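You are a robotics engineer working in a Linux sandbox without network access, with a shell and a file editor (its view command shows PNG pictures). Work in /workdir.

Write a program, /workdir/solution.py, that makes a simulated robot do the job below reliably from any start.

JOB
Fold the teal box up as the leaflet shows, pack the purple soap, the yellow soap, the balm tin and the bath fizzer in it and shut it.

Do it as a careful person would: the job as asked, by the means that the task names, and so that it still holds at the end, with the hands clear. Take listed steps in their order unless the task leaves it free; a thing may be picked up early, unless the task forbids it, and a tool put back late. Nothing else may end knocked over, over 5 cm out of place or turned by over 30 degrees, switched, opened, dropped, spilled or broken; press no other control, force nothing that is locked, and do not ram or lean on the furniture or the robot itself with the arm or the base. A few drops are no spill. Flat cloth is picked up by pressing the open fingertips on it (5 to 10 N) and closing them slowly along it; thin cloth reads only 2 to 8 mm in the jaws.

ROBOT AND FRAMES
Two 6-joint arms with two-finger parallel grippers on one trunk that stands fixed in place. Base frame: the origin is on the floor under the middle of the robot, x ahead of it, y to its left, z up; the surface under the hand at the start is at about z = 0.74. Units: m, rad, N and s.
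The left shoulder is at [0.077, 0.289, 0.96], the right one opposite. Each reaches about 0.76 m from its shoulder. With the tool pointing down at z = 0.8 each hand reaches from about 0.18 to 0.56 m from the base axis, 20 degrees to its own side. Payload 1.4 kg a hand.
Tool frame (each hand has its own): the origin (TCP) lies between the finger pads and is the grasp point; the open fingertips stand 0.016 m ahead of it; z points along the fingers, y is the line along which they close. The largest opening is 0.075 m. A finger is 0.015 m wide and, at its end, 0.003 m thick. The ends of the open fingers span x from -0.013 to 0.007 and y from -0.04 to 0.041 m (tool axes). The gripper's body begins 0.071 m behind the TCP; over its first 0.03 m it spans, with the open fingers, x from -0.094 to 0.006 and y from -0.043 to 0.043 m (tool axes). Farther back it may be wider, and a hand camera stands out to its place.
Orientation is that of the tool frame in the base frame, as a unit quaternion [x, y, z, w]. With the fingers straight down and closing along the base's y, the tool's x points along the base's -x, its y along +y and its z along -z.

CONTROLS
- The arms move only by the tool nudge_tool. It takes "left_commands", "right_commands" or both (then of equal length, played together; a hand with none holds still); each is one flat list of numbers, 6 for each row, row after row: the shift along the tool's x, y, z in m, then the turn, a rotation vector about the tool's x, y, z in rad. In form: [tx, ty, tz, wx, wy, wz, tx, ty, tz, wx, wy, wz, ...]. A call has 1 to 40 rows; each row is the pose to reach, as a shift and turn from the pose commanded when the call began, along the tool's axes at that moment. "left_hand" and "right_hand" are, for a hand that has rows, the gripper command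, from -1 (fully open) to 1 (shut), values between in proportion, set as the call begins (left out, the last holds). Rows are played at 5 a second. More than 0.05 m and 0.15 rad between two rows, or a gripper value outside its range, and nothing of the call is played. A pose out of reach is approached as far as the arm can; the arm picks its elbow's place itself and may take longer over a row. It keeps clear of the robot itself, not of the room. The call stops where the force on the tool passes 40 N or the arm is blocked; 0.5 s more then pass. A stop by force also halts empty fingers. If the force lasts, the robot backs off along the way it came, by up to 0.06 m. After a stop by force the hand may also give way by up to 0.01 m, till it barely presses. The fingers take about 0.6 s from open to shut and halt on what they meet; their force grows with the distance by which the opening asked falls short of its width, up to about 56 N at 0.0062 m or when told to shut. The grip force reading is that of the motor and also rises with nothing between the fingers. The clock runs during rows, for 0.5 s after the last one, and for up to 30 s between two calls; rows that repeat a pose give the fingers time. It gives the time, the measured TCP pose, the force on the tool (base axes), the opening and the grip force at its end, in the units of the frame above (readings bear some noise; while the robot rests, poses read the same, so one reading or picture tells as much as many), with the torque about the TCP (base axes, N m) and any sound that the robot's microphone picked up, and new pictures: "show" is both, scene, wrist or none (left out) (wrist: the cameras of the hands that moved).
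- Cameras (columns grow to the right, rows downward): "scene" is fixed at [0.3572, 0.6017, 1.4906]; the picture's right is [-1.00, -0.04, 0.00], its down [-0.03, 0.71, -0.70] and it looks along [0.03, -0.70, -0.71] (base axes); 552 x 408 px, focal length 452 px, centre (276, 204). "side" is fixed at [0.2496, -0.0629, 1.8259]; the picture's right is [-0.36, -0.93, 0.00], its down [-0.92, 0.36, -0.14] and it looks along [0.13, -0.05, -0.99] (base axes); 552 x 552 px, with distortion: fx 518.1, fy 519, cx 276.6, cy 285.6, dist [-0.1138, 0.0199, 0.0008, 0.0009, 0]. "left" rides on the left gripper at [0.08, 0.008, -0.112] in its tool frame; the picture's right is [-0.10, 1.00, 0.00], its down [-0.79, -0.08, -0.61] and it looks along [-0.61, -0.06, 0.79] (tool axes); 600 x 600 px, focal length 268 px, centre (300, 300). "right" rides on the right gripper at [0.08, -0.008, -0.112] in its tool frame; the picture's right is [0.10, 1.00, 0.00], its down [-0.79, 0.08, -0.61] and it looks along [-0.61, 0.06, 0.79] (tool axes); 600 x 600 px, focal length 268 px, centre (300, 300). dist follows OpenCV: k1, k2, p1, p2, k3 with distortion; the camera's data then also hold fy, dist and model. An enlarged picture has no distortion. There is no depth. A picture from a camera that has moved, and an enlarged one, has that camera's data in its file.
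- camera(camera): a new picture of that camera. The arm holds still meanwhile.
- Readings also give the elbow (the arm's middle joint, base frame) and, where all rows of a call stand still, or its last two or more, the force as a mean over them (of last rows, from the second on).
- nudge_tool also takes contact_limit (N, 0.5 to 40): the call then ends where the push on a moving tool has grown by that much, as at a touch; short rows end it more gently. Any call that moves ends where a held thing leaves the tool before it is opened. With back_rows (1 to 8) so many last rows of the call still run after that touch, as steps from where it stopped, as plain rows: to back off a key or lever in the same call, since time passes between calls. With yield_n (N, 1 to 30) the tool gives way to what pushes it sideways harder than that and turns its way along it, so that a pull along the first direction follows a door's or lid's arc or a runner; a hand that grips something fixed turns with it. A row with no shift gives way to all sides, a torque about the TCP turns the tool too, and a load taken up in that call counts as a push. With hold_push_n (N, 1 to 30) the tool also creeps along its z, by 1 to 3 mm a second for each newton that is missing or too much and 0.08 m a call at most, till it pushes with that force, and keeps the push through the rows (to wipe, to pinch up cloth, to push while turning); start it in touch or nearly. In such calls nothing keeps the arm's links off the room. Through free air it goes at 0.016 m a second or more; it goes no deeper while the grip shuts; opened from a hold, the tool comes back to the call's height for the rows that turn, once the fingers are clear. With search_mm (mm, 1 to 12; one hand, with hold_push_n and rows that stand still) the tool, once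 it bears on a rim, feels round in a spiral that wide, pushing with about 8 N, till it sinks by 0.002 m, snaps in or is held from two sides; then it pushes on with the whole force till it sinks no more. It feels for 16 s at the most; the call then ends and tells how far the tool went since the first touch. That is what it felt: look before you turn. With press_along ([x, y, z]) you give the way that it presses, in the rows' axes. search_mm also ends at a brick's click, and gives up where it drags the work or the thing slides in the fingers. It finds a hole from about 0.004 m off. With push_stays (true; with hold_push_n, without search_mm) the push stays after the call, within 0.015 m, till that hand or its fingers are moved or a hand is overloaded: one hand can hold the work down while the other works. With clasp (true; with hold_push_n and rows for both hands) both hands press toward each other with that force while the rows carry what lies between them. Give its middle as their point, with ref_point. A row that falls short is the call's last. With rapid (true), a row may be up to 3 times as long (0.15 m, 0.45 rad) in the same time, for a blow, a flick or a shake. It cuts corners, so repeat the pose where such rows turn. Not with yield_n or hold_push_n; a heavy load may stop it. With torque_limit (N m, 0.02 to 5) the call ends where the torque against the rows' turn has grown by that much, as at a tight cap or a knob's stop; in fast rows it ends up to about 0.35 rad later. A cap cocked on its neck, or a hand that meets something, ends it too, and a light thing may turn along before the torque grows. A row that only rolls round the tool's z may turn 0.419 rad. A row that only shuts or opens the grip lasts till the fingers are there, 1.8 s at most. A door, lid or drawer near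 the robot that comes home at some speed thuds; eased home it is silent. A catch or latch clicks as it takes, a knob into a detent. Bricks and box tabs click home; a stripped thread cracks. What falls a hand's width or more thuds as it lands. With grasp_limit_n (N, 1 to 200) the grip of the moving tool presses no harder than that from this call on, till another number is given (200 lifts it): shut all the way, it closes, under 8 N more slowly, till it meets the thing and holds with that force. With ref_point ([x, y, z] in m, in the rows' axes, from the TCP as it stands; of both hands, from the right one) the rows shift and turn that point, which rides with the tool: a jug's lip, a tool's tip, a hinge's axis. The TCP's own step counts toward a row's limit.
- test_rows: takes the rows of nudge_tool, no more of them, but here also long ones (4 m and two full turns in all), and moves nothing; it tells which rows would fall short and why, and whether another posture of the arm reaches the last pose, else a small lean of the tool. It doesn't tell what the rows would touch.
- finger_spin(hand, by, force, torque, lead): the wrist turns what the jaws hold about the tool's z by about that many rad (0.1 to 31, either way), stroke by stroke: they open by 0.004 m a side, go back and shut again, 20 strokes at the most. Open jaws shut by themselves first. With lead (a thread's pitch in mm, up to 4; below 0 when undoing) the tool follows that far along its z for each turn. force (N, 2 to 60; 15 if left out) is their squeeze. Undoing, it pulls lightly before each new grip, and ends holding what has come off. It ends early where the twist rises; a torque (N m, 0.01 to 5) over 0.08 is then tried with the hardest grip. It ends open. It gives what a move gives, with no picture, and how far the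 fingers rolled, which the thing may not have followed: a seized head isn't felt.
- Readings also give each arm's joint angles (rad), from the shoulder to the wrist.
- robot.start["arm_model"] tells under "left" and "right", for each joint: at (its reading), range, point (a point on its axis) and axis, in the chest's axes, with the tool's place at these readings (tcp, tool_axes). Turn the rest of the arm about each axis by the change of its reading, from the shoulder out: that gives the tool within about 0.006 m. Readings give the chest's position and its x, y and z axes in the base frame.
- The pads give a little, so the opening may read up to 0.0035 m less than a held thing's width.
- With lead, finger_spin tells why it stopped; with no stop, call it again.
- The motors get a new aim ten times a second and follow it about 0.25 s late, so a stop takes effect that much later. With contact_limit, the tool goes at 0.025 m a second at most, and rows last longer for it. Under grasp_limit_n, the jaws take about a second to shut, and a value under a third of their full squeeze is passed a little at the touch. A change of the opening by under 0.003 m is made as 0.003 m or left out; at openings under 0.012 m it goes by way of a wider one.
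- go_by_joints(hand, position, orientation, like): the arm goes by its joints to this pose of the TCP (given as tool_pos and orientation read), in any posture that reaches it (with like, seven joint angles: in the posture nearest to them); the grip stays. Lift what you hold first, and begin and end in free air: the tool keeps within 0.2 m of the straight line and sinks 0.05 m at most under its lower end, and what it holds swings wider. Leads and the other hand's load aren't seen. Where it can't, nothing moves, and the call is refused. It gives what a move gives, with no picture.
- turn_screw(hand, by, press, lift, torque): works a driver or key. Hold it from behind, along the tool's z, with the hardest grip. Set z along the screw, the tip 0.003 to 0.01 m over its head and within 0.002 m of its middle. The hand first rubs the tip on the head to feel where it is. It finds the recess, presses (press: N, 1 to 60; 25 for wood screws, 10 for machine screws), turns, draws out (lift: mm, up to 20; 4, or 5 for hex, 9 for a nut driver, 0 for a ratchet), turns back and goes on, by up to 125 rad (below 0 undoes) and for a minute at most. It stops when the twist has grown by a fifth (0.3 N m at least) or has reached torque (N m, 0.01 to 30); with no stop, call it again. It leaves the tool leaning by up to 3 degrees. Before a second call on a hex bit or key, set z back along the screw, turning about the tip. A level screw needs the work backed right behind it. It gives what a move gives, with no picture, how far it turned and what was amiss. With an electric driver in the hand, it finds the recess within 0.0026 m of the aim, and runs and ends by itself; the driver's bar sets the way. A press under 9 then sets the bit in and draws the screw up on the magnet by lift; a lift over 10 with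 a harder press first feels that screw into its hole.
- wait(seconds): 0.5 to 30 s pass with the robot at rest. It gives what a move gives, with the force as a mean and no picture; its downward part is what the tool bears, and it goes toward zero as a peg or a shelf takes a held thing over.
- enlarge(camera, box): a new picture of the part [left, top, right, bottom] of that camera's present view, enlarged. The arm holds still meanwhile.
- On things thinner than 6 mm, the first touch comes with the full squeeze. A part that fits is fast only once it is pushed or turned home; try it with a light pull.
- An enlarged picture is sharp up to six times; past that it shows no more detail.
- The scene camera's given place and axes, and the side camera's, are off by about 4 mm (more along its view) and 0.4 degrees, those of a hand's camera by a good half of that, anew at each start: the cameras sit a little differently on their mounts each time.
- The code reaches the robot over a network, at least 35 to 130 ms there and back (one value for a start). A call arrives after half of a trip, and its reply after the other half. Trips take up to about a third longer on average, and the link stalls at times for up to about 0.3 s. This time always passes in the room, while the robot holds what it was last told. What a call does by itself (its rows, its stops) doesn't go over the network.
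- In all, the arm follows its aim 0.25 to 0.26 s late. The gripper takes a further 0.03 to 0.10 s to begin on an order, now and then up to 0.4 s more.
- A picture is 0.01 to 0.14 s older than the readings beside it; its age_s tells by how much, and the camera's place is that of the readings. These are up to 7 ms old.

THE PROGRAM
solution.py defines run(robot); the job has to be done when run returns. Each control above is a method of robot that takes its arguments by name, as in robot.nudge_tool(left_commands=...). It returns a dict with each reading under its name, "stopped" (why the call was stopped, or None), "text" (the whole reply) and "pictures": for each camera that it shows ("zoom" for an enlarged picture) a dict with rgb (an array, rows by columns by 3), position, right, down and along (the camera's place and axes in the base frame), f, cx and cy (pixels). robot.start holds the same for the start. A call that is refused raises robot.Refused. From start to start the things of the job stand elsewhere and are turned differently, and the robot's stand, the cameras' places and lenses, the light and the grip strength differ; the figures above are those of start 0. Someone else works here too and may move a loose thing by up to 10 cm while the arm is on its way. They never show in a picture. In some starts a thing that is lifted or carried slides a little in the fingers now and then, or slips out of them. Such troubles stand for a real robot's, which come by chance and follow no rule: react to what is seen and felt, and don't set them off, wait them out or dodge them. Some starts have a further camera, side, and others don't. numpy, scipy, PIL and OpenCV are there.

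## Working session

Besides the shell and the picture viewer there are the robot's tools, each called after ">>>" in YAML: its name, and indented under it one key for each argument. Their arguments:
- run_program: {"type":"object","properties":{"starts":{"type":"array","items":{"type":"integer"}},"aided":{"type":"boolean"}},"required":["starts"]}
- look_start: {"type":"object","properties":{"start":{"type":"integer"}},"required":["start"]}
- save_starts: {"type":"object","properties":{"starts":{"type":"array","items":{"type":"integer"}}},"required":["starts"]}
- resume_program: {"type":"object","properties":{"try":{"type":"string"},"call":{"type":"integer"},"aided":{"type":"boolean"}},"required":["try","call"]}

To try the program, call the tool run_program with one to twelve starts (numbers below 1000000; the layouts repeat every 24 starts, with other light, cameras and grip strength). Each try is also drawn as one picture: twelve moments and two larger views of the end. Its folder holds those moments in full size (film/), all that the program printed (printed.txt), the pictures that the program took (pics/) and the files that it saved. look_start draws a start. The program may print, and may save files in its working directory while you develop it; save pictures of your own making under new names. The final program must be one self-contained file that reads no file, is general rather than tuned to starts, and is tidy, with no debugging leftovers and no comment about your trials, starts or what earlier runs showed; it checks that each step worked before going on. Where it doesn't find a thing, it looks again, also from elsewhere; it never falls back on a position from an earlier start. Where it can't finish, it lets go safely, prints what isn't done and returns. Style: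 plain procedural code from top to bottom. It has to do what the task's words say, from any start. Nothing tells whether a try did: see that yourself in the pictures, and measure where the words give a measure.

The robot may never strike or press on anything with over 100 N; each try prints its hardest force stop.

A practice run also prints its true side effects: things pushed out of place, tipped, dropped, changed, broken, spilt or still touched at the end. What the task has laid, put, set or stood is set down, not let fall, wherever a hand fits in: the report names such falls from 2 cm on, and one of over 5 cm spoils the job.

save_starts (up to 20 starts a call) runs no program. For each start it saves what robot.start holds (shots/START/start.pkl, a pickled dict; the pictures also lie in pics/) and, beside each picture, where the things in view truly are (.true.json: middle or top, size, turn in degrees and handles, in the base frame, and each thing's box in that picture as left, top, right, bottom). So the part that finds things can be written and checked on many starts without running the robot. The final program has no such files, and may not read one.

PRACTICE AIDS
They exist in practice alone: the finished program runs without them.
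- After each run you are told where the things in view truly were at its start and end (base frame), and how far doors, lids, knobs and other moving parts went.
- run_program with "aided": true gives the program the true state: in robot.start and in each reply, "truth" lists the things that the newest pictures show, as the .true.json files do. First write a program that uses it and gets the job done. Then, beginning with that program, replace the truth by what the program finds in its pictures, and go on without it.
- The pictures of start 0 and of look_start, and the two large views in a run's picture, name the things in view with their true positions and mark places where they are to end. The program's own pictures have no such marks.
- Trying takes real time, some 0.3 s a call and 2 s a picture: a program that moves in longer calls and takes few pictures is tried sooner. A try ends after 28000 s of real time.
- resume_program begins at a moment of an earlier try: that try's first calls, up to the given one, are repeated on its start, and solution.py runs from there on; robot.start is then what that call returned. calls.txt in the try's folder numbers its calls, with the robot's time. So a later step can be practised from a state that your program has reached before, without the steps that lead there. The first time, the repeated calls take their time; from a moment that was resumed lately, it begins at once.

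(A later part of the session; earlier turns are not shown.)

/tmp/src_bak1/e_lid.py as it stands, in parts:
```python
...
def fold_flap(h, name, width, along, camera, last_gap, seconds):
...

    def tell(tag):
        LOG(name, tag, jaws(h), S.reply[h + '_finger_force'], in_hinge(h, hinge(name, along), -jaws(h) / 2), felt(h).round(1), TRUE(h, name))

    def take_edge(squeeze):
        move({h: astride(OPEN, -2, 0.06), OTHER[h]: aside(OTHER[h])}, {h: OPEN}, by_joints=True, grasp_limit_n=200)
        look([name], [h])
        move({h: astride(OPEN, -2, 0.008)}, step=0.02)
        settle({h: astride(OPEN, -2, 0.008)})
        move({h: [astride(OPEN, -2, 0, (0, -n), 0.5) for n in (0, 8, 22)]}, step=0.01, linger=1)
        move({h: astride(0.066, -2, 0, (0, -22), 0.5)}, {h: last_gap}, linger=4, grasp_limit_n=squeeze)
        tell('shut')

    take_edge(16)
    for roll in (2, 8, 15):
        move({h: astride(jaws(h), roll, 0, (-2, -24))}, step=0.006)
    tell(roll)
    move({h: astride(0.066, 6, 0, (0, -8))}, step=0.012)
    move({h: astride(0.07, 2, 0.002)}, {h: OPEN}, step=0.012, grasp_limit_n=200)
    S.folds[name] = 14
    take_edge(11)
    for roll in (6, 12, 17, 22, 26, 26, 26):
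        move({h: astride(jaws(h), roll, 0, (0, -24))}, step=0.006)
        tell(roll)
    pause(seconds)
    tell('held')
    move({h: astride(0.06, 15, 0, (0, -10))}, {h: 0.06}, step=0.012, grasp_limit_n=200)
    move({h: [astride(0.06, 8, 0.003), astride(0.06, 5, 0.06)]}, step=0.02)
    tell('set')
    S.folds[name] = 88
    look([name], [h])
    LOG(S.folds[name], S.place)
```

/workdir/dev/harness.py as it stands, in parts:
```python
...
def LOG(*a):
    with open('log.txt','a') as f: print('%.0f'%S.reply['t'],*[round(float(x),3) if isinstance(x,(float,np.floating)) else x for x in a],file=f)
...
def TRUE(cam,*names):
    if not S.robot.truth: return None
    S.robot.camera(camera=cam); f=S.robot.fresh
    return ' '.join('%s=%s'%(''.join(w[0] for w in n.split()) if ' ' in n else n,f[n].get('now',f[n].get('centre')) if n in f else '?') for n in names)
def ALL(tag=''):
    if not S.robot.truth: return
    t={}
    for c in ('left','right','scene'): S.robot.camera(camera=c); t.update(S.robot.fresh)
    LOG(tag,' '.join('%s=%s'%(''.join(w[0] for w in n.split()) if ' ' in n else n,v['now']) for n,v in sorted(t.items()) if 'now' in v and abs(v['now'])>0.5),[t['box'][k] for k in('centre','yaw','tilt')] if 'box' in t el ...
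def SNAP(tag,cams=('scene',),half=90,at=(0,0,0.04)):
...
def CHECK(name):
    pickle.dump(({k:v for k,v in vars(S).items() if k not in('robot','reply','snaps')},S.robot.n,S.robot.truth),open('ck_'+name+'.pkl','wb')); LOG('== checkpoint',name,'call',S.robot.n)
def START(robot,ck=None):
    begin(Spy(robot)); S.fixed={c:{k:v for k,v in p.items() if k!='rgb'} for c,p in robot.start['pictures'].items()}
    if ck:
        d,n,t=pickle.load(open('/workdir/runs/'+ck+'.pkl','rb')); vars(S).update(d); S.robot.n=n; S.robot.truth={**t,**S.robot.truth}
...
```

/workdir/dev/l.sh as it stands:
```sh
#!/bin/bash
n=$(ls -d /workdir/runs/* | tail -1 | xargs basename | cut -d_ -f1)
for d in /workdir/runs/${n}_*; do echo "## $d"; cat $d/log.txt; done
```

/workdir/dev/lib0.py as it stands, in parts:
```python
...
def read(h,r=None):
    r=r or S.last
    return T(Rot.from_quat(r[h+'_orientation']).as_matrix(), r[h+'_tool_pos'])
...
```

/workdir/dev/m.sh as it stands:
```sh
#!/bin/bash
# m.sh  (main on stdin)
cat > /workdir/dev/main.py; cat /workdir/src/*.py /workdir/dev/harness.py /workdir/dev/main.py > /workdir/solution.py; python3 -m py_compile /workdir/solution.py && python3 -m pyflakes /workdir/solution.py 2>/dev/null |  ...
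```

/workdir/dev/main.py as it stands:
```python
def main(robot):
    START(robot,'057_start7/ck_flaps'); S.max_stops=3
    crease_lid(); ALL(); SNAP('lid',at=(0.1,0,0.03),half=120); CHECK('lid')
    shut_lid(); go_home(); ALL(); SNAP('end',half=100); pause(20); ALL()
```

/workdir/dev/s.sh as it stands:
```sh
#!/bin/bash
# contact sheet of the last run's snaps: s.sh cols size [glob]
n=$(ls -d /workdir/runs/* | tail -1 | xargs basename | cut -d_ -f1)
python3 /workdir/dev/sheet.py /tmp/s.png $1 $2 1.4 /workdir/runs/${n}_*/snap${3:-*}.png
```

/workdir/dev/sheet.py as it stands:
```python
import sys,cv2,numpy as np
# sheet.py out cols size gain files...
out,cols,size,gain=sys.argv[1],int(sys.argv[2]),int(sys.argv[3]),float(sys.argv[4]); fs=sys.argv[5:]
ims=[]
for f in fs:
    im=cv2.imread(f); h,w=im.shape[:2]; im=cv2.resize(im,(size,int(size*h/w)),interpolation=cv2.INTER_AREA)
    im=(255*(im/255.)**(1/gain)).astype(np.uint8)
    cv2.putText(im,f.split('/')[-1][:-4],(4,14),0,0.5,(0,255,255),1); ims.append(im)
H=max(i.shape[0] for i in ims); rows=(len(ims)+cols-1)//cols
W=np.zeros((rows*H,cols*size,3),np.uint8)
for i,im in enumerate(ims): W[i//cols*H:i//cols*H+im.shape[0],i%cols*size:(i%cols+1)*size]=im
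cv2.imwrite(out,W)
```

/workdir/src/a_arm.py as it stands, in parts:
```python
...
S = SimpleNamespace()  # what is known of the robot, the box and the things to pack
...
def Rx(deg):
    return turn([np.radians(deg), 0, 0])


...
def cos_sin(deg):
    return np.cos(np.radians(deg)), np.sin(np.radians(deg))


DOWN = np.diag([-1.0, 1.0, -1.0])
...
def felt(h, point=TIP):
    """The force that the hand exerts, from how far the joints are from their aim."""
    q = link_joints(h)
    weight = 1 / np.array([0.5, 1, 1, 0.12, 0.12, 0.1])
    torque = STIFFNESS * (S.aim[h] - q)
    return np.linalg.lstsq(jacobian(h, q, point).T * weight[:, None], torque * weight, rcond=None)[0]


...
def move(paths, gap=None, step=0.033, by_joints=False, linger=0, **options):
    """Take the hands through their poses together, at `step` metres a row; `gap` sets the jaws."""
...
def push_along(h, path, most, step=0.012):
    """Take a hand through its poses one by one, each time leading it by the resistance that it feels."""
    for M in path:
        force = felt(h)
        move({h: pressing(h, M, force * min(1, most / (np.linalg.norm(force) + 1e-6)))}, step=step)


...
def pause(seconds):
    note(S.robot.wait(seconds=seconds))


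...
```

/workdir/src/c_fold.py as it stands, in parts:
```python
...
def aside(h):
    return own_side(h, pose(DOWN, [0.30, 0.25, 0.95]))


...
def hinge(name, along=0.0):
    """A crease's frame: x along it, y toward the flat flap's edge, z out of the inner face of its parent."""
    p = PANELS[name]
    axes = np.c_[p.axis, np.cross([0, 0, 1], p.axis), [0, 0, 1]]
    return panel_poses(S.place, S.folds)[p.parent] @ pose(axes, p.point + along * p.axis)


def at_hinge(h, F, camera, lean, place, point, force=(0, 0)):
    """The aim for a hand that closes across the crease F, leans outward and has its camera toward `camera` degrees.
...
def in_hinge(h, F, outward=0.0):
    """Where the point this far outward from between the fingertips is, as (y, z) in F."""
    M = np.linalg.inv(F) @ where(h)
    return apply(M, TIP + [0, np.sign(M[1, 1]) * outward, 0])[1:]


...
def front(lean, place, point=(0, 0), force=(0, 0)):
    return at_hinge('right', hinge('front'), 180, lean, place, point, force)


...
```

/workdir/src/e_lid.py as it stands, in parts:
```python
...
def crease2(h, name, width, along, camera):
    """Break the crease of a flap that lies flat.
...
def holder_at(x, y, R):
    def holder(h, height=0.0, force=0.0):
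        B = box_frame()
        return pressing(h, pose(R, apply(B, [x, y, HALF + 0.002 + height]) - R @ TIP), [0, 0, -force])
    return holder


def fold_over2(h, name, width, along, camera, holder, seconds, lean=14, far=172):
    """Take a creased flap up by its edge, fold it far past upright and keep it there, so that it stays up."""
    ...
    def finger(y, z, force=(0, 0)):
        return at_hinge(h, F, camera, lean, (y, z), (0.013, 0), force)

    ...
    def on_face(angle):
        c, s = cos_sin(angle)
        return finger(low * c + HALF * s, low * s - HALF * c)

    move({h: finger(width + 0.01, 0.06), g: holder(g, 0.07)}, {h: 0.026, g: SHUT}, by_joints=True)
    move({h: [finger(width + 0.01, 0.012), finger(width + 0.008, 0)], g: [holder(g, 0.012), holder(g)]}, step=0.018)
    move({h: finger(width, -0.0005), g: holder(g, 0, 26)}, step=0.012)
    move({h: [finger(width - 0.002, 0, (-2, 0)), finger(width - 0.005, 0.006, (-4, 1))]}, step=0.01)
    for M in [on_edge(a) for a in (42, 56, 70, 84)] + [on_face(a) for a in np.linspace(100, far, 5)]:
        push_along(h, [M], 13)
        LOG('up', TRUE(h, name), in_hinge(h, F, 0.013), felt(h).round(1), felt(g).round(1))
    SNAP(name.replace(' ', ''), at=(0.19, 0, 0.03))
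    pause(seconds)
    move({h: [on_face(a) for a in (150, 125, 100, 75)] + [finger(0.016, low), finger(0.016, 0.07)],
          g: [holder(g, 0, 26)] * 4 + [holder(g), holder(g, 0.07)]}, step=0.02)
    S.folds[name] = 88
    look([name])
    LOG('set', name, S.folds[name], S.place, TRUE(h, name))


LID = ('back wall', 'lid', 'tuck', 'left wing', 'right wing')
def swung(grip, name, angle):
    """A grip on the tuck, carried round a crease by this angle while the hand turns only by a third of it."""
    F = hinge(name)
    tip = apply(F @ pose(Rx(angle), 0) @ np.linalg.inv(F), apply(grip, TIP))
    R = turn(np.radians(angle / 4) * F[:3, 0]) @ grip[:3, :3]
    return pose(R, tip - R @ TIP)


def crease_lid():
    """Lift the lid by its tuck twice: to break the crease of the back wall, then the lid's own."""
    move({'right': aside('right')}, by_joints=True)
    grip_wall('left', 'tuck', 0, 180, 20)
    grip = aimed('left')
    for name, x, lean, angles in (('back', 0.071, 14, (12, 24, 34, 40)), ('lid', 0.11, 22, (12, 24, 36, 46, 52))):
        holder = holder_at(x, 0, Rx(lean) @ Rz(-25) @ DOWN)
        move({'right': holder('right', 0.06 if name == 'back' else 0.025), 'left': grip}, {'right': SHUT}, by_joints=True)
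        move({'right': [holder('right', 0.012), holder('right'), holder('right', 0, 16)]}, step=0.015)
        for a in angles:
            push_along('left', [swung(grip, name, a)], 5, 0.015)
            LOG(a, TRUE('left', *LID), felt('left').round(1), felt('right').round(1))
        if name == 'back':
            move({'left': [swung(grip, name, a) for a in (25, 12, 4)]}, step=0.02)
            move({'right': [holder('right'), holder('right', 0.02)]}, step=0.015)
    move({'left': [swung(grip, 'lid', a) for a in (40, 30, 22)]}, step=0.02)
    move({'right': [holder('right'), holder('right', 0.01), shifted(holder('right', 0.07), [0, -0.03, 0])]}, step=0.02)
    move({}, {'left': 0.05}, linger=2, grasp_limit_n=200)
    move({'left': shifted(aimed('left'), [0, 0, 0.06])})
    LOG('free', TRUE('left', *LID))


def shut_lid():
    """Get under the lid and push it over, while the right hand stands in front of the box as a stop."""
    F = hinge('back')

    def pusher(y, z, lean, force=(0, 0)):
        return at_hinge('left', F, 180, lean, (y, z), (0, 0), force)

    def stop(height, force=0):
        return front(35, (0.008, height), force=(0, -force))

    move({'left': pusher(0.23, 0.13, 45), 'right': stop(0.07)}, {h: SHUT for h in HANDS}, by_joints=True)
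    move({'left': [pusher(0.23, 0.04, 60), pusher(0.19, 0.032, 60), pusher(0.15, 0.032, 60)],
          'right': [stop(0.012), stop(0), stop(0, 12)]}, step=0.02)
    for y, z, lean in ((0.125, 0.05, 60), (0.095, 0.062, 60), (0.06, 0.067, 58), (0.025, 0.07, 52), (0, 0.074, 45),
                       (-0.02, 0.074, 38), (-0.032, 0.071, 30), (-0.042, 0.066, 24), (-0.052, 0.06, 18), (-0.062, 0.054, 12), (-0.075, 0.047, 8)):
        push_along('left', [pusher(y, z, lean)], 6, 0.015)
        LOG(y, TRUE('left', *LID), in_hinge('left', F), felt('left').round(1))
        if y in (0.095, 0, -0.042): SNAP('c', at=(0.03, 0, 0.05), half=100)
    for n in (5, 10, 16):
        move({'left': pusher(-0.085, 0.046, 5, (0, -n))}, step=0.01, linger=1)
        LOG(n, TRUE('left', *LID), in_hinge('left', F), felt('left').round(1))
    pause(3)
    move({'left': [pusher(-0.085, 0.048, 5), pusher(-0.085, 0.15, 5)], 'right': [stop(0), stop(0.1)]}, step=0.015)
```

View /tmp/s.png

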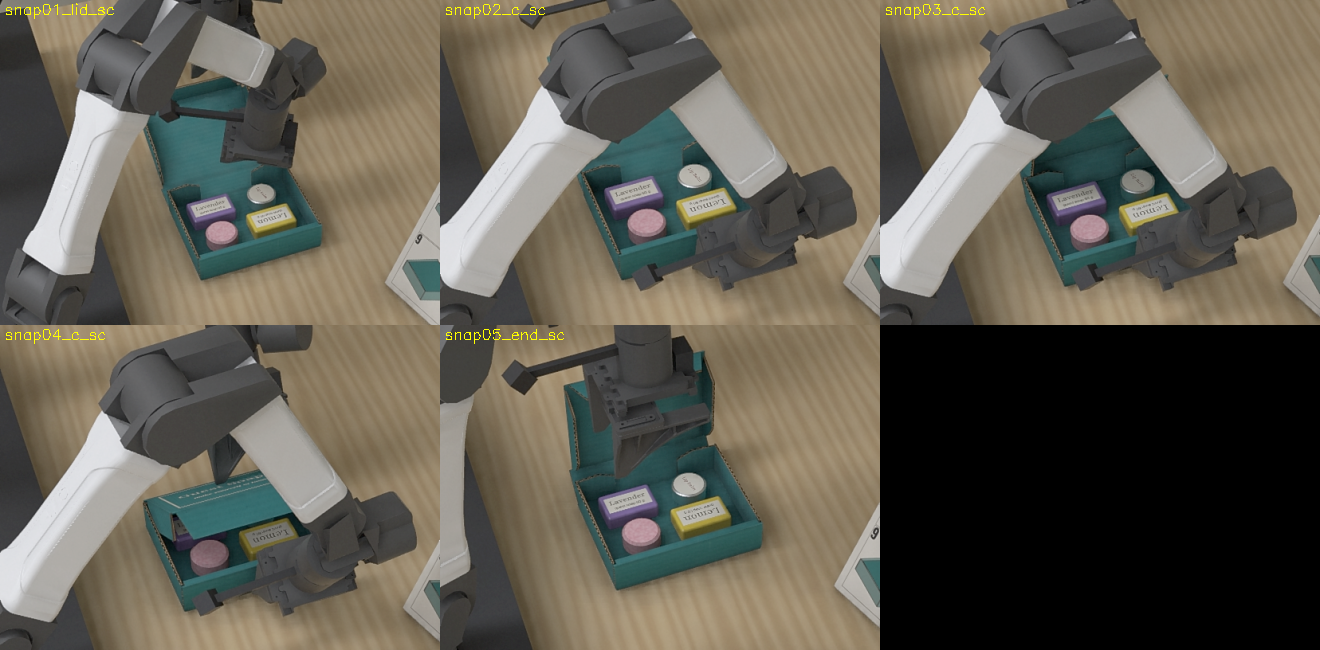

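```bash
cd /workdir; python3 - <<'EOF'
p='src/e_lid.py'; s=open(p).read()
a=s.index("    for y, z, lean in ((0.125")
s=s[:a]+'''    def tell(tag):
        LOG(tag, TRUE('left', *LID), TRUE('right', 'box'), in_hinge('left', F), felt('left').round(1), in_hinge('right', hinge('front')), felt('right').round(1))

    move({'left': [pusher(y, z, lean, (-n, 0)) for y, z, lean, n in ((0.125, 0.05, 60, 0), (0.095, 0.064, 60, 0.5), (0.06, 0.07, 58, 1), (0.025, 0.074, 52, 2), (0, 0.076, 45, 1.5),
                       (-0.02, 0.077, 38, 1))]}, step=0.015)
    for y, z, lean in ((-0.036, 0.074, 30), (-0.048, 0.07, 22), (-0.056, 0.065, 16)):
        push_along('left', [pusher(y, z, lean)], 6, 0.015)
        tell(y)
    move({'right': [stop(0), front(45, (0.02, 0.02)), front(45, (0.018, 0.053))]}, step=0.02)
    push_along('left', [pusher(-0.06, 0.061, 12)], 6, 0.015)
    tell('rest'); SNAP('c', at=(-0.03, 0, 0.05), half=80)
    for y in (0.004, -0.004, -0.010):
        push_along('right', [front(45, (y, 0.053))], 5, 0.006)
        tell(y)
    for z in (0.057, 0.054):
        push_along('left', [pusher(-0.063, z, 10)], 8, 0.006)
        tell(z)
    SNAP('c', at=(-0.03, 0, 0.05), half=80)
    move({'right': front(45, (0.02, 0.07))}, step=0.02)
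    for n in (3, 7, 12):
        move({'left': pusher(-0.065, 0.046, 8, (0, -n))}, step=0.01, linger=1)
        tell(n)
    CHECK('down')
    move({'right': [front(20, (-0.02, 0.07)), front(20, (-0.02, 0.047)), front(20, (-0.02, 0.046), force=(0, -12))]}, step=0.015, linger=2)
    tell('home')
    move({'left': [pusher(-0.065, 0.048, 8), pusher(-0.065, 0.1, 8)]}, step=0.012)
    tell('left off')
    move({'right': [front(20, (-0.02, 0.047)), front(20, (-0.02, 0.06))]}, step=0.005)
    tell('right off')
    move({'left': pusher(0.05, 0.2, 30), 'right': front(30, (0.03, 0.15))})
'''
open(p,'w').write(s)
EOF
dev/m.sh <<'EOF'
def main(robot):
    START(robot,'058_start7/ck_lid'); S.max_stops=3
    shut_lid(); ALL(); SNAP('end',half=100); pause(20); ALL()
EOF
```

```text
(no output)
```

>>> resume_program:
  try: "058_start7"
  call: 676
  aided: true

```text
start 7: the program ran to its end; ended at 861 s after 44 calls; force stops 0; side effects: gift box lid is still touched; picture: runs/059_start7/film.png
truly, at the start (base frame, m): teal box middle [0.338, -0.02, 0.741], turned -121.0 degrees; purple soap middle [0.295, 0.186, 0.751], turned -87.0 degrees; teal box inside top [0.339, -0.021, 0.743], turned -121.0 degrees; yellow soap middle [0.467, -0.314, 0.751], turned 113.0 degrees; balm tin middle [0.441, 0.221, 0.75], turned -100.0 degrees; bath fizzer middle [0.371, -0.275, 0.752], turned 64.0 degrees; teal box wall top middle [0.232, 0.043, 0.741], turned to -0.0 degrees (shut 90.0, open 0.0); teal box front wall middle [0.253, 0.031, 0.741], turned to -0.0 degrees (shut 90.0, open 0.0); teal box inner wall middle [0.211, 0.056, 0.741], turned to 0.0 degrees (shut 90.0, open 0.0); teal box left front ear middle [0.31, 0.128, 0.741], turned to -0.0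 degrees (shut 90.0, open 0.0); teal box left side middle [0.396, 0.077, 0.741], turned to 0.0 degrees (shut 90.0, open 0.0); teal box right front ear middle [0.193, -0.065, 0.741], turned to -0.0 degrees (shut 90.0, open 0.0); teal box right side middle [0.279, -0.117, 0.741], turned to 0.0 degrees (shut 90.0, open 0.0); teal box right back ear middle [0.363, -0.167, 0.741], turned to 0.0 degrees (shut 90.0, open 0.0); teal box back wall middle [0.422, -0.071, 0.741], turned to -0.0 degrees (shut 90.0, open 0.0); teal box left back ear middle [0.479, 0.026, 0.741], turned to 0.0 degrees (shut 90.0, open 0.0)
truly, at the end (base frame, m): teal box middle [0.377, -0.093, 0.741], turned 1.0 degrees; purple soap middle [0.338, -0.057, 0.754], turned 1.0 degrees; teal box inside top [0.377, -0.091, 0.743], turned 1.0 degrees; yellow soap middle [0.415, -0.109, 0.754], turned -179.0 degrees; balm tin middle [0.419, -0.054, 0.753], turned -77.0 degrees; bath fizzer middle [0.337, -0.112, 0.755], turned 59.0 degrees; teal box lid middle [0.377, -0.088, 0.781], turned to 92.2 degrees (shut 90.0, open 0.0); teal box wall top middle [0.378, -0.166, 0.785], turned to 88.2 degrees (shut 90.0, open 0.0); teal box back wall middle [0.376, -0.016, 0.763], turned to 90.6 degrees (shut 90.0, open 0.0); teal box inner wall middle [0.378, -0.162, 0.764], turned to 90.9 degrees (shut 90.0, open 0.0); teal box lid flap middle [0.378, -0.157, 0.761], turned to 96.1 degrees (shut 90.0, open 0.0); teal box front wall middle [0.378, -0.169, 0.763], turned to 89.3 degrees (shut 90.0, open 0.0); teal box left back ear middle [0.308, -0.02, 0.763], turned to 90.0 degrees (shut 90.0, open 0.0); teal box right back ear middle [0.443, -0.018, 0.763], turned to 90.0 degrees (shut 90.0, open 0.0);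 teal box left front ear middle [0.313, -0.167, 0.763], turned to 89.5 degrees (shut 90.0, open 0.0); teal box left lid wing middle [0.289, -0.091, 0.765], turned to 88.7 degrees (shut 90.0, open 0.0)
truly, parts that move: teal box wall top turns from 90 (shut) to 0 (open) degrees: -0 at the start, -0 to 88.2 on the way, 88.2 at the end; teal box front wall turns from 90 (shut) to 0 (open) degrees: -0 at the start, -0 to 89.3 on the way, 89.3 at the end; teal box inner wall turns from 90 (shut) to 0 (open) degrees: 0 at the start, 0 to 90.9 on the way, 90.9 at the end; teal box left front ear turns from 90 (shut) to 0 (open) degrees: -0 at the start, -0 to 89.5 on the way, 89.5 at the end; teal box left side turns from 90 (shut) to 0 (open) degrees: 0 at the start, 0 to 89.1 on the way, 89.1 at the end; teal box right front ear turns from 90 (shut) to 0 (open) degrees: -0 at the start, -0 to -0 on the way, -0 at the end; teal box right side turns from 90 (shut) to 0 (open) degrees: 0 at the start, 0 to 89.1 on the way, 89.1 at the end; teal box right back ear turns from 90 (shut) to 0 (open) degrees: 0 at the start, 0 to 90.1 on the way, 90 at the end
```

```bash
cd /workdir; dev/l.sh; dev/s.sh 3 440
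```

```text
## /workdir/runs/059_start7
839 -0.036 bw=88.1 lid=46.4 tuck=83.8 lw=88.7 rw=90.8 box=[0.378, -0.082, 0.741] [-0.0375  0.0761] [-0.1 -0.5 -1.2] [ 0.0109 -0.0039] [  0.4   0.2 -12. ]
840 -0.048 bw=90.6 lid=52.7 tuck=83.8 lw=88.7 rw=90.8 box=[0.378, -0.082, 0.741] [-0.0441  0.0715] [-0.2 -1.1 -1.9] [ 0.0109 -0.004 ] [  0.4   0.1 -11.9]
842 -0.056 bw=90.6 lid=65.2 tuck=83.8 lw=88.7 rw=90.8 box=[0.378, -0.082, 0.741] [-0.0495  0.0642] [-0.2 -2.  -2.5] [ 0.0109 -0.0039] [  0.4   0.2 -12.1]
845 rest bw=90.6 lid=70.1 tuck=83.8 lw=88.7 rw=90.8 box=[0.377, -0.092, 0.741] [-0.0613  0.0611] [ 0.  -1.3 -2.2] [0.0179 0.0523] [ 0.1 -0.1  0.2]
847 0.004 bw=90.6 lid=69.6 tuck=100.1 lw=88.7 rw=90.8 box=[0.377, -0.092, 0.741] [-0.0613  0.0616] [ 0.  -1.4 -2.4] [0.0056 0.0506] [-0.2  0.1  0.5]
848 -0.004 bw=90.6 lid=69.5 tuck=113.6 lw=88.7 rw=90.8 box=[0.377, -0.092, 0.741] [-0.0613  0.0616] [ 0.  -1.4 -2.4] [-0.0028  0.05  ] [-1.1 -0.3  1.2]
850 -0.01 bw=90.6 lid=69.4 tuck=122.8 lw=88.7 rw=? box=[0.377, -0.092, 0.741] [-0.0611  0.0615] [-0.  -1.4 -2.4] [-0.0087  0.051 ] [-1.6 -0.4  1.4]
851 0.057 bw=90.6 lid=69.4 tuck=122.9 lw=88.7 rw=? box=[0.377, -0.092, 0.741] [-0.0611  0.0615] [ 0.4 -2.  -3.9] [-0.0087  0.051 ] [-1.6 -0.4  1.4]
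852 0.054 bw=90.6 lid=69.4 tuck=123.0 lw=88.7 rw=? box=[0.377, -0.093, 0.741] [-0.0607  0.0611] [ 1.  -2.9 -6.2] [-0.0086  0.051 ] [-1.6 -0.3  1.4]
855 3 bw=90.6 lid=90.2 tuck=96.1 lw=88.7 rw=? box=[0.377, -0.093, 0.741] [-0.0635  0.0466] [ 0.4 -0.2 -3.4] [0.022  0.0685] [-0.   0.6  0.1]
857 7 bw=90.6 lid=92.2 tuck=96.1 lw=88.7 rw=? box=[0.377, -0.093, 0.741] [-0.0629  0.0442] [ 0.2  0.2 -6.5] [0.022  0.0685] [-0.   0.6  0.1]
859 12 bw=90.6 lid=92.2 tuck=96.1 lw=88.7 rw=? box=[0.377, -0.093, 0.741] [-0.0625  0.0437] [  0.1   0.4 -11.3] [0.022  0.0685] [-0.   0.6  0.1]
859 == checkpoint down call 719
859 !!STOP 720 None ['roached as far as the arm can: row 8 (row 8: the arm would meet the other arm; short by 0.003 m and 0.035 rad)']
861 obot)
         ~~~~^^^^^^^
  File "solution.py", line 1431, in main
    shut_lid(); ALL(); SNAP('end',half=100); pause(20); ALL()
    ~~~~~~~~^^
  File "solution.py", line 1352, in shut_lid
    move({'right': [front(20, (-0.02, 0.07)), front(20, (-0.02, 0.047)), front(20, (-0.02, 0.046), force=(0, -12))]}, step=0.015, linger=2)
    ~~~~^^^^^^^^^^^^^^^^^^^^^^^^^^^^^^^^^^^^^^^^^^^^^^^^^^^^^^^^^^^^^^^^^^^^^^^^^^^^^^^^^^^^^^^^^^^^^^^^^^^^^^^^^^^^^^^^^^^^^^^^^^^^^^^^^^^
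  File "solution.py", line 217, in move
    play_rows({h: r + r[-1:] * linger for h, r in rows.items()}, gap, options)
    ~~~~~~~~~^^^^^^^^^^^^^^^^^^^^^^^^^^^^^^^^^^^^^^^^^^^^^^^^^^^^^^^^^^^^^^^^^
  File "solution.py", line 1417, in play_rows
    _play(rows, gap, options)
    ~~~~~^^^^^^^^^^^^^^^^^^^^
  File "solution.py", line 199, in play_rows
    raise Failed('a move was cut short')
<run_path>.Failed: a move was cut short
```

```bash
cd /workdir; dev/m.sh <<'EOF'
def main(robot):
    START(robot,'059_start7/ck_down'); S.max_stops=3
    F=hinge('back')
    def pusher(y, z, lean, force=(0, 0)):
        return at_hinge('left', F, 180, lean, (y, z), (0, 0), force)
    def tell(tag):
        LOG(tag, TRUE('right', *LID), in_hinge('left', F), felt('left').round(1))
    move({'left':pusher(-0.063,0.044,8,(0,-22))},step=0.01,linger=2); tell('hard')
    for z in (0.046,0.05,0.055,0.06,0.07,0.08):
        move({'left':pusher(-0.06,z,8)},step=0.004,linger=2); tell(z)
    move({'left': pusher(0.06, 0.1, 40)},step=0.015); pause(3)
    ALL(); SNAP('end',half=100)
EOF
```

```text
(no output)
```

>>> resume_program:
  try: "059_start7"
  call: 719
  aided: true

```text
start 7: the program ran to its end; ended at 882 s after 20 calls; force stops 0; side effects: none; picture: runs/060_start7/film.png
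truly, at the start (base frame, m): teal box middle [0.338, -0.02, 0.741], turned -121.0 degrees; purple soap middle [0.295, 0.186, 0.751], turned -87.0 degrees; teal box inside top [0.339, -0.021, 0.743], turned -121.0 degrees; yellow soap middle [0.467, -0.314, 0.751], turned 113.0 degrees; balm tin middle [0.441, 0.221, 0.75], turned -100.0 degrees; bath fizzer middle [0.371, -0.275, 0.752], turned 64.0 degrees; teal box wall top middle [0.232, 0.043, 0.741], turned to -0.0 degrees (shut 90.0, open 0.0); teal box front wall middle [0.253, 0.031, 0.741], turned to -0.0 degrees (shut 90.0, open 0.0); teal box inner wall middle [0.211, 0.056, 0.741], turned to 0.0 degrees (shut 90.0, open 0.0); teal box left front ear middle [0.31, 0.128, 0.741], turned to -0.0 degrees (shut 90.0, open 0.0); teal box left side middle [0.396, 0.077, 0.741], turned to 0.0 degrees (shut 90.0, open 0.0); teal box right front ear middle [0.193, -0.065, 0.741], turned to -0.0 degrees (shut 90.0, open 0.0); teal box right side middle [0.279, -0.117, 0.741], turned to 0.0 degrees (shut 90.0, open 0.0); teal box right back ear middle [0.363, -0.167, 0.741], turned to 0.0 degrees (shut 90.0, open 0.0); teal box back wall middle [0.422, -0.071, 0.741], turned to -0.0 degrees (shut 90.0, open 0.0); teal box left back ear middle [0.479, 0.026, 0.741], turned to 0.0 degrees (shut 90.0, open 0.0)
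truly, at the end (base frame, m): teal box middle [0.377, -0.093, 0.741], turned 1.0 degrees; purple soap middle [0.338, -0.057, 0.754], turned 1.0 degrees; teal box inside top [0.377, -0.091, 0.743], turned 1.0 degrees; yellow soap middle [0.415, -0.109, 0.754], turned -179.0 degrees; balm tin middle [0.419, -0.054, 0.753], turned -77.0 degrees; bath fizzer middle [0.337, -0.112, 0.755], turned 59.0 degrees; teal box wall top middle [0.378, -0.166, 0.785], turned to 88.2 degrees (shut 90.0, open 0.0); teal box front wall middle [0.378, -0.169, 0.763], turned to 89.3 degrees (shut 90.0, open 0.0); teal box inner wall middle [0.378, -0.162, 0.764], turned to 90.9 degrees (shut 90.0, open 0.0); teal box lid middle [0.376, -0.014, 0.843], turned to 56.4 degrees (shut 90.0, open 0.0); teal box back wall middle [0.375, -0.003, 0.759], turned to 52.9 degrees (shut 90.0, open 0.0); teal box left lid wing middle [0.288, -0.031, 0.841], turned to 88.7 degrees (shut 90.0, open 0.0); teal box right lid wing middle [0.463, -0.029, 0.841], turned to 90.8 degrees (shut 90.0, open 0.0); teal box lid flap middle [0.376, -0.053, 0.903], turned to 96.0 degrees (shut 90.0, open 0.0); teal box right side middle [0.468, -0.091, 0.763], turned to 89.4 degrees (shut 90.0, open 0.0); teal box left side middle [0.285, -0.094, 0.763], turned to 89.4 degrees (shut 90.0, open 0.0)
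truly, parts that move: teal box wall top turns from 90 (shut) to 0 (open) degrees: -0 at the start, -0 to 88.2 on the way, 88.2 at the end; teal box front wall turns from 90 (shut) to 0 (open) degrees: -0 at the start, -0 to 89.3 on the way, 89.3 at the end; teal box inner wall turns from 90 (shut) to 0 (open) degrees: 0 at the start, 0 to 90.9 on the way, 90.9 at the end; teal box left front ear turns from 90 (shut) to 0 (open) degrees: -0 at the start, -0 to -0 on the way, -0 at the end; teal box left side turns from 90 (shut) to 0 (open) degrees: 0 at the start, 0 to 89.4 on the way, 89.4 at the end; teal box right front ear turns from 90 (shut) to 0 (open) degrees: -0 at the start, -0 to -0 on the way, -0 at the end; teal box right side turns from 90 (shut) to 0 (open) degrees: 0 at the start, 0 to 89.4 on the way, 89.4 at the end; teal box right back ear turns from 90 (shut) to 0 (open) degrees: 0 at the start, 0 to 90.1 on the way, 88.8 at the end
```

```bash
cd /workdir; dev/l.sh; dev/s.sh 3 440
```

```text
## /workdir/runs/060_start7
861 hard bw=90.6 lid=92.2 tuck=96.2 lw=88.7 rw=90.8 [-0.0605  0.0409] [  0.1   0.8 -20.9]
867 0.046 bw=88.1 lid=88.8 tuck=96.0 lw=88.7 rw=90.8 [-0.0616  0.0495] [ 0.5  0.1 -1.5]
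868 0.05 bw=87.8 lid=85.7 tuck=96.0 lw=88.7 rw=90.8 [-0.0611  0.0521] [ 0.5  0.2 -1. ]
870 0.055 bw=86.6 lid=79.2 tuck=96.0 lw=88.7 rw=90.8 [-0.0595  0.0579] [ 0.5 -0.1 -1.5]
871 0.06 bw=85.9 lid=77.4 tuck=96.0 lw=88.7 rw=90.8 [-0.0588  0.0595] [ 0.3  0.2 -0.3]
873 0.07 bw=83.3 lid=69.5 tuck=96.0 lw=88.7 rw=90.8 [-0.0577  0.0695] [ 0.2  0.1 -0.4]
875 0.08 bw=81.0 lid=64.4 tuck=96.0 lw=88.7 rw=90.8 [-0.0579  0.0784] [ 0.2  0.2 -0.1]
882  bw=52.9 fw=89.3 iw=90.9 ls=89.4 lw=88.7 lid=56.4 rs=89.4 rw=90.8 tuck=96.0 wt=88.2 [[0.377, -0.093, 0.741], 1.0, 0]
```

```bash
cd /workdir; python3 - <<'EOF'
p='src/e_lid.py'; s=open(p).read()
s=s.replace("np.linspace(100, far, 5)]","np.linspace(100, far, 1 + int(np.ceil((far - 100) / 16)))]")
s=s.replace("""    SNAP(name.replace(' ', ''), at=(0.19, 0, 0.03))
""","")
s=s.replace("""    move({h: [on_face(a) for a in (150, 125, 100, 75)] + [finger(0.016, low), finger(0.016, 0.07)],
          g: [holder(g, 0, 26)] * 4 + [holder(g), holder(g, 0.07)]}, step=0.02)
    S.folds[name] = 88
""","""    rest = 0.57 * far
    clear = width * cos_sin(rest)[0] + 0.012
    move({h: [on_face(a) for a in np.linspace(far, rest, 4)[1:]] + [finger(clear, low), finger(clear, 0.06)],
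          g: [holder(g, 0, 26)] * 3 + [holder(g), holder(g, 0.05)]}, step=0.02)
    S.folds[name] = rest
""")
s=s.replace("np.radians(angle / 4)","np.radians(0.9 * angle)").replace("(12, 24, 34, 40)","(14, 28, 38, 46)")
a=s.index("    for y, z, lean in ((-0.036")
s=s[:a]+'''    for y, z, lean in ((-0.036, 0.075, 36), (-0.046, 0.072, 36)):
        push_along('left', [pusher(y, z, lean)], 6, 0.015)
        tell(y)
    y = in_hinge('left', F)[0] - 0.004
    move({'left': pusher(y, 0.069, 36, (-0.5, -2))}, step=0.01)
    move({'right': [stop(0.002), front(25, (0.035, 0.02)), front(15, (0.035, 0.07))]}, step=0.02)
    tell('rest'); SNAP('c', cams=('scene', 'right'), at=(-0.03, 0, 0.05), half=80); CHECK('hooked')


def tuck_in():
    F = hinge('back')

    def pusher(y, z, lean, force=(0, 0)):
        return at_hinge('left', F, 180, lean, (y, z), (0, 0), force)

    def tell(tag):
        LOG(tag, TRUE('left', *LID), TRUE('right', 'box'), in_hinge('left', F), felt('left').round(1), in_hinge('right', hinge('front')), felt('right').round(1))

    for lean, y, z in ((15, 0.016, 0.072), (15, 0.006, 0.066), (18, -0.003, 0.059), (28, -0.010, 0.054)):
        push_along('right', [front(lean, (y, z))], 5, 0.008)
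        tell(y)
    y, z = in_hinge('left', F)
    for n in (4, 7, 10, 13):
        move({'left': pusher(y - 0.003, in_hinge('left', F)[1] - 0.002, 30, (0, -n))}, step=0.006, linger=1)
        tell(n)
    SNAP('c', at=(-0.03, 0, 0.05), half=80)
    move({'right': front(35, (0.03, 0.07))}, step=0.02)
    move({'left': pusher(y - 0.005, 0.046, 30, (0, -12))}, step=0.01, linger=1)
    tell('down')
    move({'left': [pusher(y - 0.005, 0.048, 30), pusher(y, 0.06, 30)]}, step=0.006, linger=2)
    tell('off')
    pause(10)
    tell('off')
    move({'left': pusher(0.06, 0.12, 40)}, step=0.015)
'''
open(p,'w').write(s)
EOF
dev/m.sh <<'EOF'
def main(robot):
    START(robot,'057_start7/ck_leftwing'); S.max_stops=3
    move({'right':aside('right')},by_joints=True)
    crease2('left','tuck',0.035,0,180)
    fold_over2('left','tuck',0.035,0,180,holder_at(0.165,0,Rx(25)@DOWN),0.5,14,104)
    CHECK('flaps')
    crease_lid(); ALL(); CHECK('lid')
    shut_lid(); tuck_in(); ALL(); SNAP('end',half=100); pause(30); ALL()
EOF
```

```text
(no output)
```

>>> resume_program:
  try: "057_start7"
  call: 581
  aided: true

```text
start 7: the program ran to its end; ended at 903 s after 137 calls; force stops 0; side effects: none; picture: runs/061_start7/film.png
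truly, at the start (base frame, m): teal box middle [0.338, -0.02, 0.741], turned -121.0 degrees; purple soap middle [0.295, 0.186, 0.751], turned -87.0 degrees; teal box inside top [0.339, -0.021, 0.743], turned -121.0 degrees; yellow soap middle [0.467, -0.314, 0.751], turned 113.0 degrees; balm tin middle [0.441, 0.221, 0.75], turned -100.0 degrees; bath fizzer middle [0.371, -0.275, 0.752], turned 64.0 degrees; teal box wall top middle [0.232, 0.043, 0.741], turned to -0.0 degrees (shut 90.0, open 0.0); teal box front wall middle [0.253, 0.031, 0.741], turned to -0.0 degrees (shut 90.0, open 0.0); teal box inner wall middle [0.211, 0.056, 0.741], turned to 0.0 degrees (shut 90.0, open 0.0); teal box left front ear middle [0.31, 0.128, 0.741], turned to -0.0 degrees (shut 90.0, open 0.0); teal box left side middle [0.396, 0.077, 0.741], turned to 0.0 degrees (shut 90.0, open 0.0); teal box right front ear middle [0.193, -0.065, 0.741], turned to -0.0 degrees (shut 90.0, open 0.0); teal box right side middle [0.279, -0.117, 0.741], turned to 0.0 degrees (shut 90.0, open 0.0); teal box right back ear middle [0.363, -0.167, 0.741], turned to 0.0 degrees (shut 90.0, open 0.0); teal box back wall middle [0.422, -0.071, 0.741], turned to -0.0 degrees (shut 90.0, open 0.0); teal box left back ear middle [0.479, 0.026, 0.741], turned to 0.0 degrees (shut 90.0, open 0.0)
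truly, at the end (base frame, m): teal box middle [0.376, -0.063, 0.741], turned 1.0 degrees; purple soap middle [0.338, -0.031, 0.754], turned 2.0 degrees; teal box inside top [0.376, -0.062, 0.743], turned 1.0 degrees; yellow soap middle [0.415, -0.082, 0.754], turned -178.0 degrees; balm tin middle [0.419, -0.027, 0.753], turned -77.0 degrees; bath fizzer middle [0.337, -0.086, 0.755], turned 59.0 degrees; teal box wall top middle [0.378, -0.137, 0.785], turned to 88.2 degrees (shut 90.0, open 0.0); teal box front wall middle [0.378, -0.14, 0.763], turned to 89.3 degrees (shut 90.0, open 0.0); teal box inner wall middle [0.378, -0.133, 0.764], turned to 90.9 degrees (shut 90.0, open 0.0); teal box lid middle [0.374, 0.028, 0.846], turned to 48.4 degrees (shut 90.0, open 0.0); teal box lid flap middle [0.375, 0.002, 0.926], turned to 42.9 degrees (shut 90.0, open 0.0); teal box right lid wing middle [0.461, 0.013, 0.846], turned to 89.9 degrees (shut 90.0, open 0.0); teal box left lid wing middle [0.287, 0.009, 0.846], turned to 88.5 degrees (shut 90.0, open 0.0); teal box back wall middle [0.374, 0.027, 0.758], turned to 51.5 degrees (shut 90.0, open 0.0); teal box right back ear middle [0.442, 0.012, 0.763], turned to 87.6 degrees (shut 90.0, open 0.0); teal box left back ear middle [0.307, 0.01, 0.763], turned to 86.1 degrees (shut 90.0, open 0.0)
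truly, parts that move: teal box wall top turns from 90 (shut) to 0 (open) degrees: -0 at the start, -0 to 88.2 on the way, 88.2 at the end; teal box front wall turns from 90 (shut) to 0 (open) degrees: -0 at the start, -0 to 89.3 on the way, 89.3 at the end; teal box inner wall turns from 90 (shut) to 0 (open) degrees: 0 at the start, 0 to 90.9 on the way, 90.9 at the end; teal box left front ear turns from 90 (shut) to 0 (open) degrees: -0 at the start, -0 to 89.5 on the way, 89.5 at the end; teal box left side turns from 90 (shut) to 0 (open) degrees: 0 at the start, 0 to 89.1 on the way, 89.1 at the end; teal box right front ear turns from 90 (shut) to 0 (open) degrees: -0 at the start, -0 to -0 on the way, -0 at the end; teal box right side turns from 90 (shut) to 0 (open) degrees: 0 at the start, 0 to 89.1 on the way, 89.1 at the end; teal box right back ear turns from 90 (shut) to 0 (open) degrees: 0 at the start, 0 to 90.3 on the way, 87.6 at the end
```

```bash
cd /workdir; dev/l.sh | sed 's/lw=[0-9.?]* rw=[0-9.?]*//'; dev/s.sh 4 350
```

```text
## /workdir/runs/061_start7
745 tuck 2 0.064 tuck=7.8
746 tuck 8 0.063 tuck=19.3
748 tuck 14 0.062 tuck=32.0
750 tuck 18 0.057 tuck=39.5
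755 creased 14.019 tuck=16.3
765 up tuck=40.1 [0.0249 0.012 ] [ 0.8 -2.8  2.1] [  0.8  -1.3 -24.5]
766 up tuck=53.4 [0.0202 0.0192] [ 1.3 -2.9  3. ] [  0.8  -1.3 -24.6]
768 up tuck=69.1 [0.0122 0.0265] [ 1.8 -3.3  2. ] [  0.8  -1.3 -24.6]
768 up tuck=78.4 [0.0062 0.0276] [ 2.  -4.   0.5] [  0.8  -1.3 -24.5]
769 up tuck=94.6 [-0.0018  0.0271] [ 2.2 -4.9 -2.3] [  0.8  -1.3 -24.6]
770 up tuck=103.9 [-0.0054  0.0241] [ 2.  -4.8 -2.8] [  0.8  -1.3 -24.5]
775 set tuck 61.052 [ 0.3774 -0.0565  1.5782] tuck=54.8
775 == checkpoint flaps call 623
792 14 bw=8.8 lid=6.6 tuck=57.5  [-0.1  0.9  0.5] [  0.7  -0.7 -14.9]
794 28 bw=18.9 lid=11.7 tuck=55.3  [0.  0.9 1.4] [  0.7  -0.7 -14.9]
796 38 bw=28.6 lid=12.0 tuck=54.3  [0.2 0.8 1.9] [  0.7  -0.6 -15.1]
797 46 bw=36.6 lid=12.0 tuck=53.3  [0.3 0.7 2.3] [  0.7  -0.6 -15.1]
807 12 bw=0.0 lid=11.4 tuck=59.9  [0.  0.5 1. ] [  0.6  -0.4 -15.4]
809 24 bw=0.0 lid=23.6 tuck=58.6  [0.3 0.4 1.5] [  0.6  -0.4 -15.4]
811 36 bw=0.0 lid=36.0 tuck=56.8  [0.3 0.2 1.1] [  0.6  -0.4 -15.4]
812 46 bw=0.0 lid=45.1 tuck=57.2  [ 0.3 -0.2  1. ] [  0.6  -0.4 -15.6]
813 52 bw=0.0 lid=51.1 tuck=56.5  [ 0.3 -0.6  1.1] [  0.6  -0.4 -15.6]
821 free bw=3.4 lid=19.4 tuck=54.9 
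821  bw=3.4 lbe=85.4 ls=89.1 lw=88.7 lid=19.4 rbe=85.2 rs=89.1 rw=90.8 tuck=54.9 wt=88.2 [[0.377, -0.057, 0.741], 1.0, 0]
821 == checkpoint lid call 659
832 -0.036 bw=87.2 lid=44.7 tuck=54.7  box=[0.377, -0.065, 0.741] [-0.0373  0.0778] [-0.4 -0.6 -1.1] [ 0.0111 -0.0036] [  0.2   0.3 -12.2]
833 -0.046 bw=90.6 lid=48.5 tuck=54.7  box=[0.377, -0.065, 0.741] [-0.0439  0.0739] [-0.5 -1.6 -2.6] [ 0.011  -0.0036] [  0.2   0.2 -12.1]
837 rest bw=90.6 lid=54.7 tuck=54.7  box=[0.377, -0.065, 0.741] [-0.0467  0.0701] [ 0.1 -1.2 -2.4] [0.0343 0.0684] [ 0.  -0.4  0.7]
837 == checkpoint hooked call 674
838 0.016 bw=90.6 lid=54.7 tuck=54.7  box=[0.377, -0.065, 0.741] [-0.0467  0.0701] [ 0.1 -1.2 -2.4] [0.0163 0.0735] [-0.  -0.2  0.2]
840 0.006 bw=90.6 lid=54.8 tuck=56.7  box=[0.377, -0.065, 0.741] [-0.0467  0.0701] [ 0.1 -1.2 -2.4] [0.0082 0.0659] [ 0.1  0.4 -0.2]
841 -0.003 bw=90.6 lid=54.8 tuck=73.4  box=[0.377, -0.065, 0.741] [-0.0467  0.0701] [ 0.1 -1.2 -2.4] [0.0012 0.0567] [-0.1  1.1  0.8]
844 -0.01 bw=90.6 lid=54.9 tuck=73.4  box=[0.377, -0.065, 0.741] [-0.0467  0.0701] [ 0.1 -1.2 -2.4] [-0.0096  0.0555] [0.1 1.4 0. ]
846 4 bw=90.6 lid=54.9 tuck=73.3  box=[0.377, -0.065, 0.741] [-0.0465  0.0699] [-0.2 -1.  -5.3] [-0.0094  0.0554] [-0.   1.4  0.1]
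848 7 bw=90.4 lid=55.3 tuck=72.5  box=[0.377, -0.065, 0.741] [-0.0459  0.0688] [-0.1 -1.2 -8.2] [-0.0092  0.0553] [ 0.1  1.6 -0.1]
850 10 bw=89.1 lid=58.2 tuck=67.6  box=[0.377, -0.065, 0.741] [-0.0455  0.0671] [ -0.2  -1.  -10.9] [-0.007   0.0536] [-0.2  1.9 -0.3]
852 13 bw=82.8 lid=67.9 tuck=52.9  box=[0.377, -0.065, 0.741] [-0.0422  0.064 ] [ -0.4  -1.5 -14. ] [-0.0042  0.0519] [-0.2  2.5  0.3]
854 down bw=90.6 lid=85.8 tuck=34.6  box=[0.376, -0.063, 0.741] [-0.0441  0.0458] [ -0.   -1.6 -13. ] [0.0318 0.0662] [ 0.  -0.1  0.8]
858 off bw=88.4 lid=70.2 tuck=42.8  box=[0.376, -0.063, 0.741] [-0.0456  0.0606] [ 0.1 -0.5 -0.4] [0.0318 0.0662] [ 0.  -0.1  0.8]
869 off bw=88.3 lid=70.2 tuck=42.8  box=[0.376, -0.063, 0.741] [-0.0456  0.0606] [ 0.1 -0.5 -0.4] [0.0318 0.0662] [ 0.  -0.1  0.8]
872  bw=51.5 fw=89.3 iw=90.9 lbe=86.1 ls=89.1 lw=88.5 lid=48.4 rbe=87.6 rw=89.9 tuck=42.9 wt=88.2 [[0.376, -0.063, 0.741], 1.0, 0]
903  bw=51.5 fw=89.3 iw=90.9 lbe=86.1 lw=88.5 lid=48.4 rbe=87.6 rw=89.9 tuck=42.9 wt=88.2 [[0.376, -0.063, 0.741], 1.0, 0]
```

```bash
cd /workdir; ls runs/061_start7/snap*; python3 dev/sheet.py /tmp/s.png 2 560 1.3 runs/061_start7/snap02*.png runs/061_start7/snap01*.png
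```

```text
runs/061_start7/snap01_c_sc.png
runs/061_start7/snap02_c_ri.png
runs/061_start7/snap03_c_sc.png
runs/061_start7/snap04_end_sc.png
```

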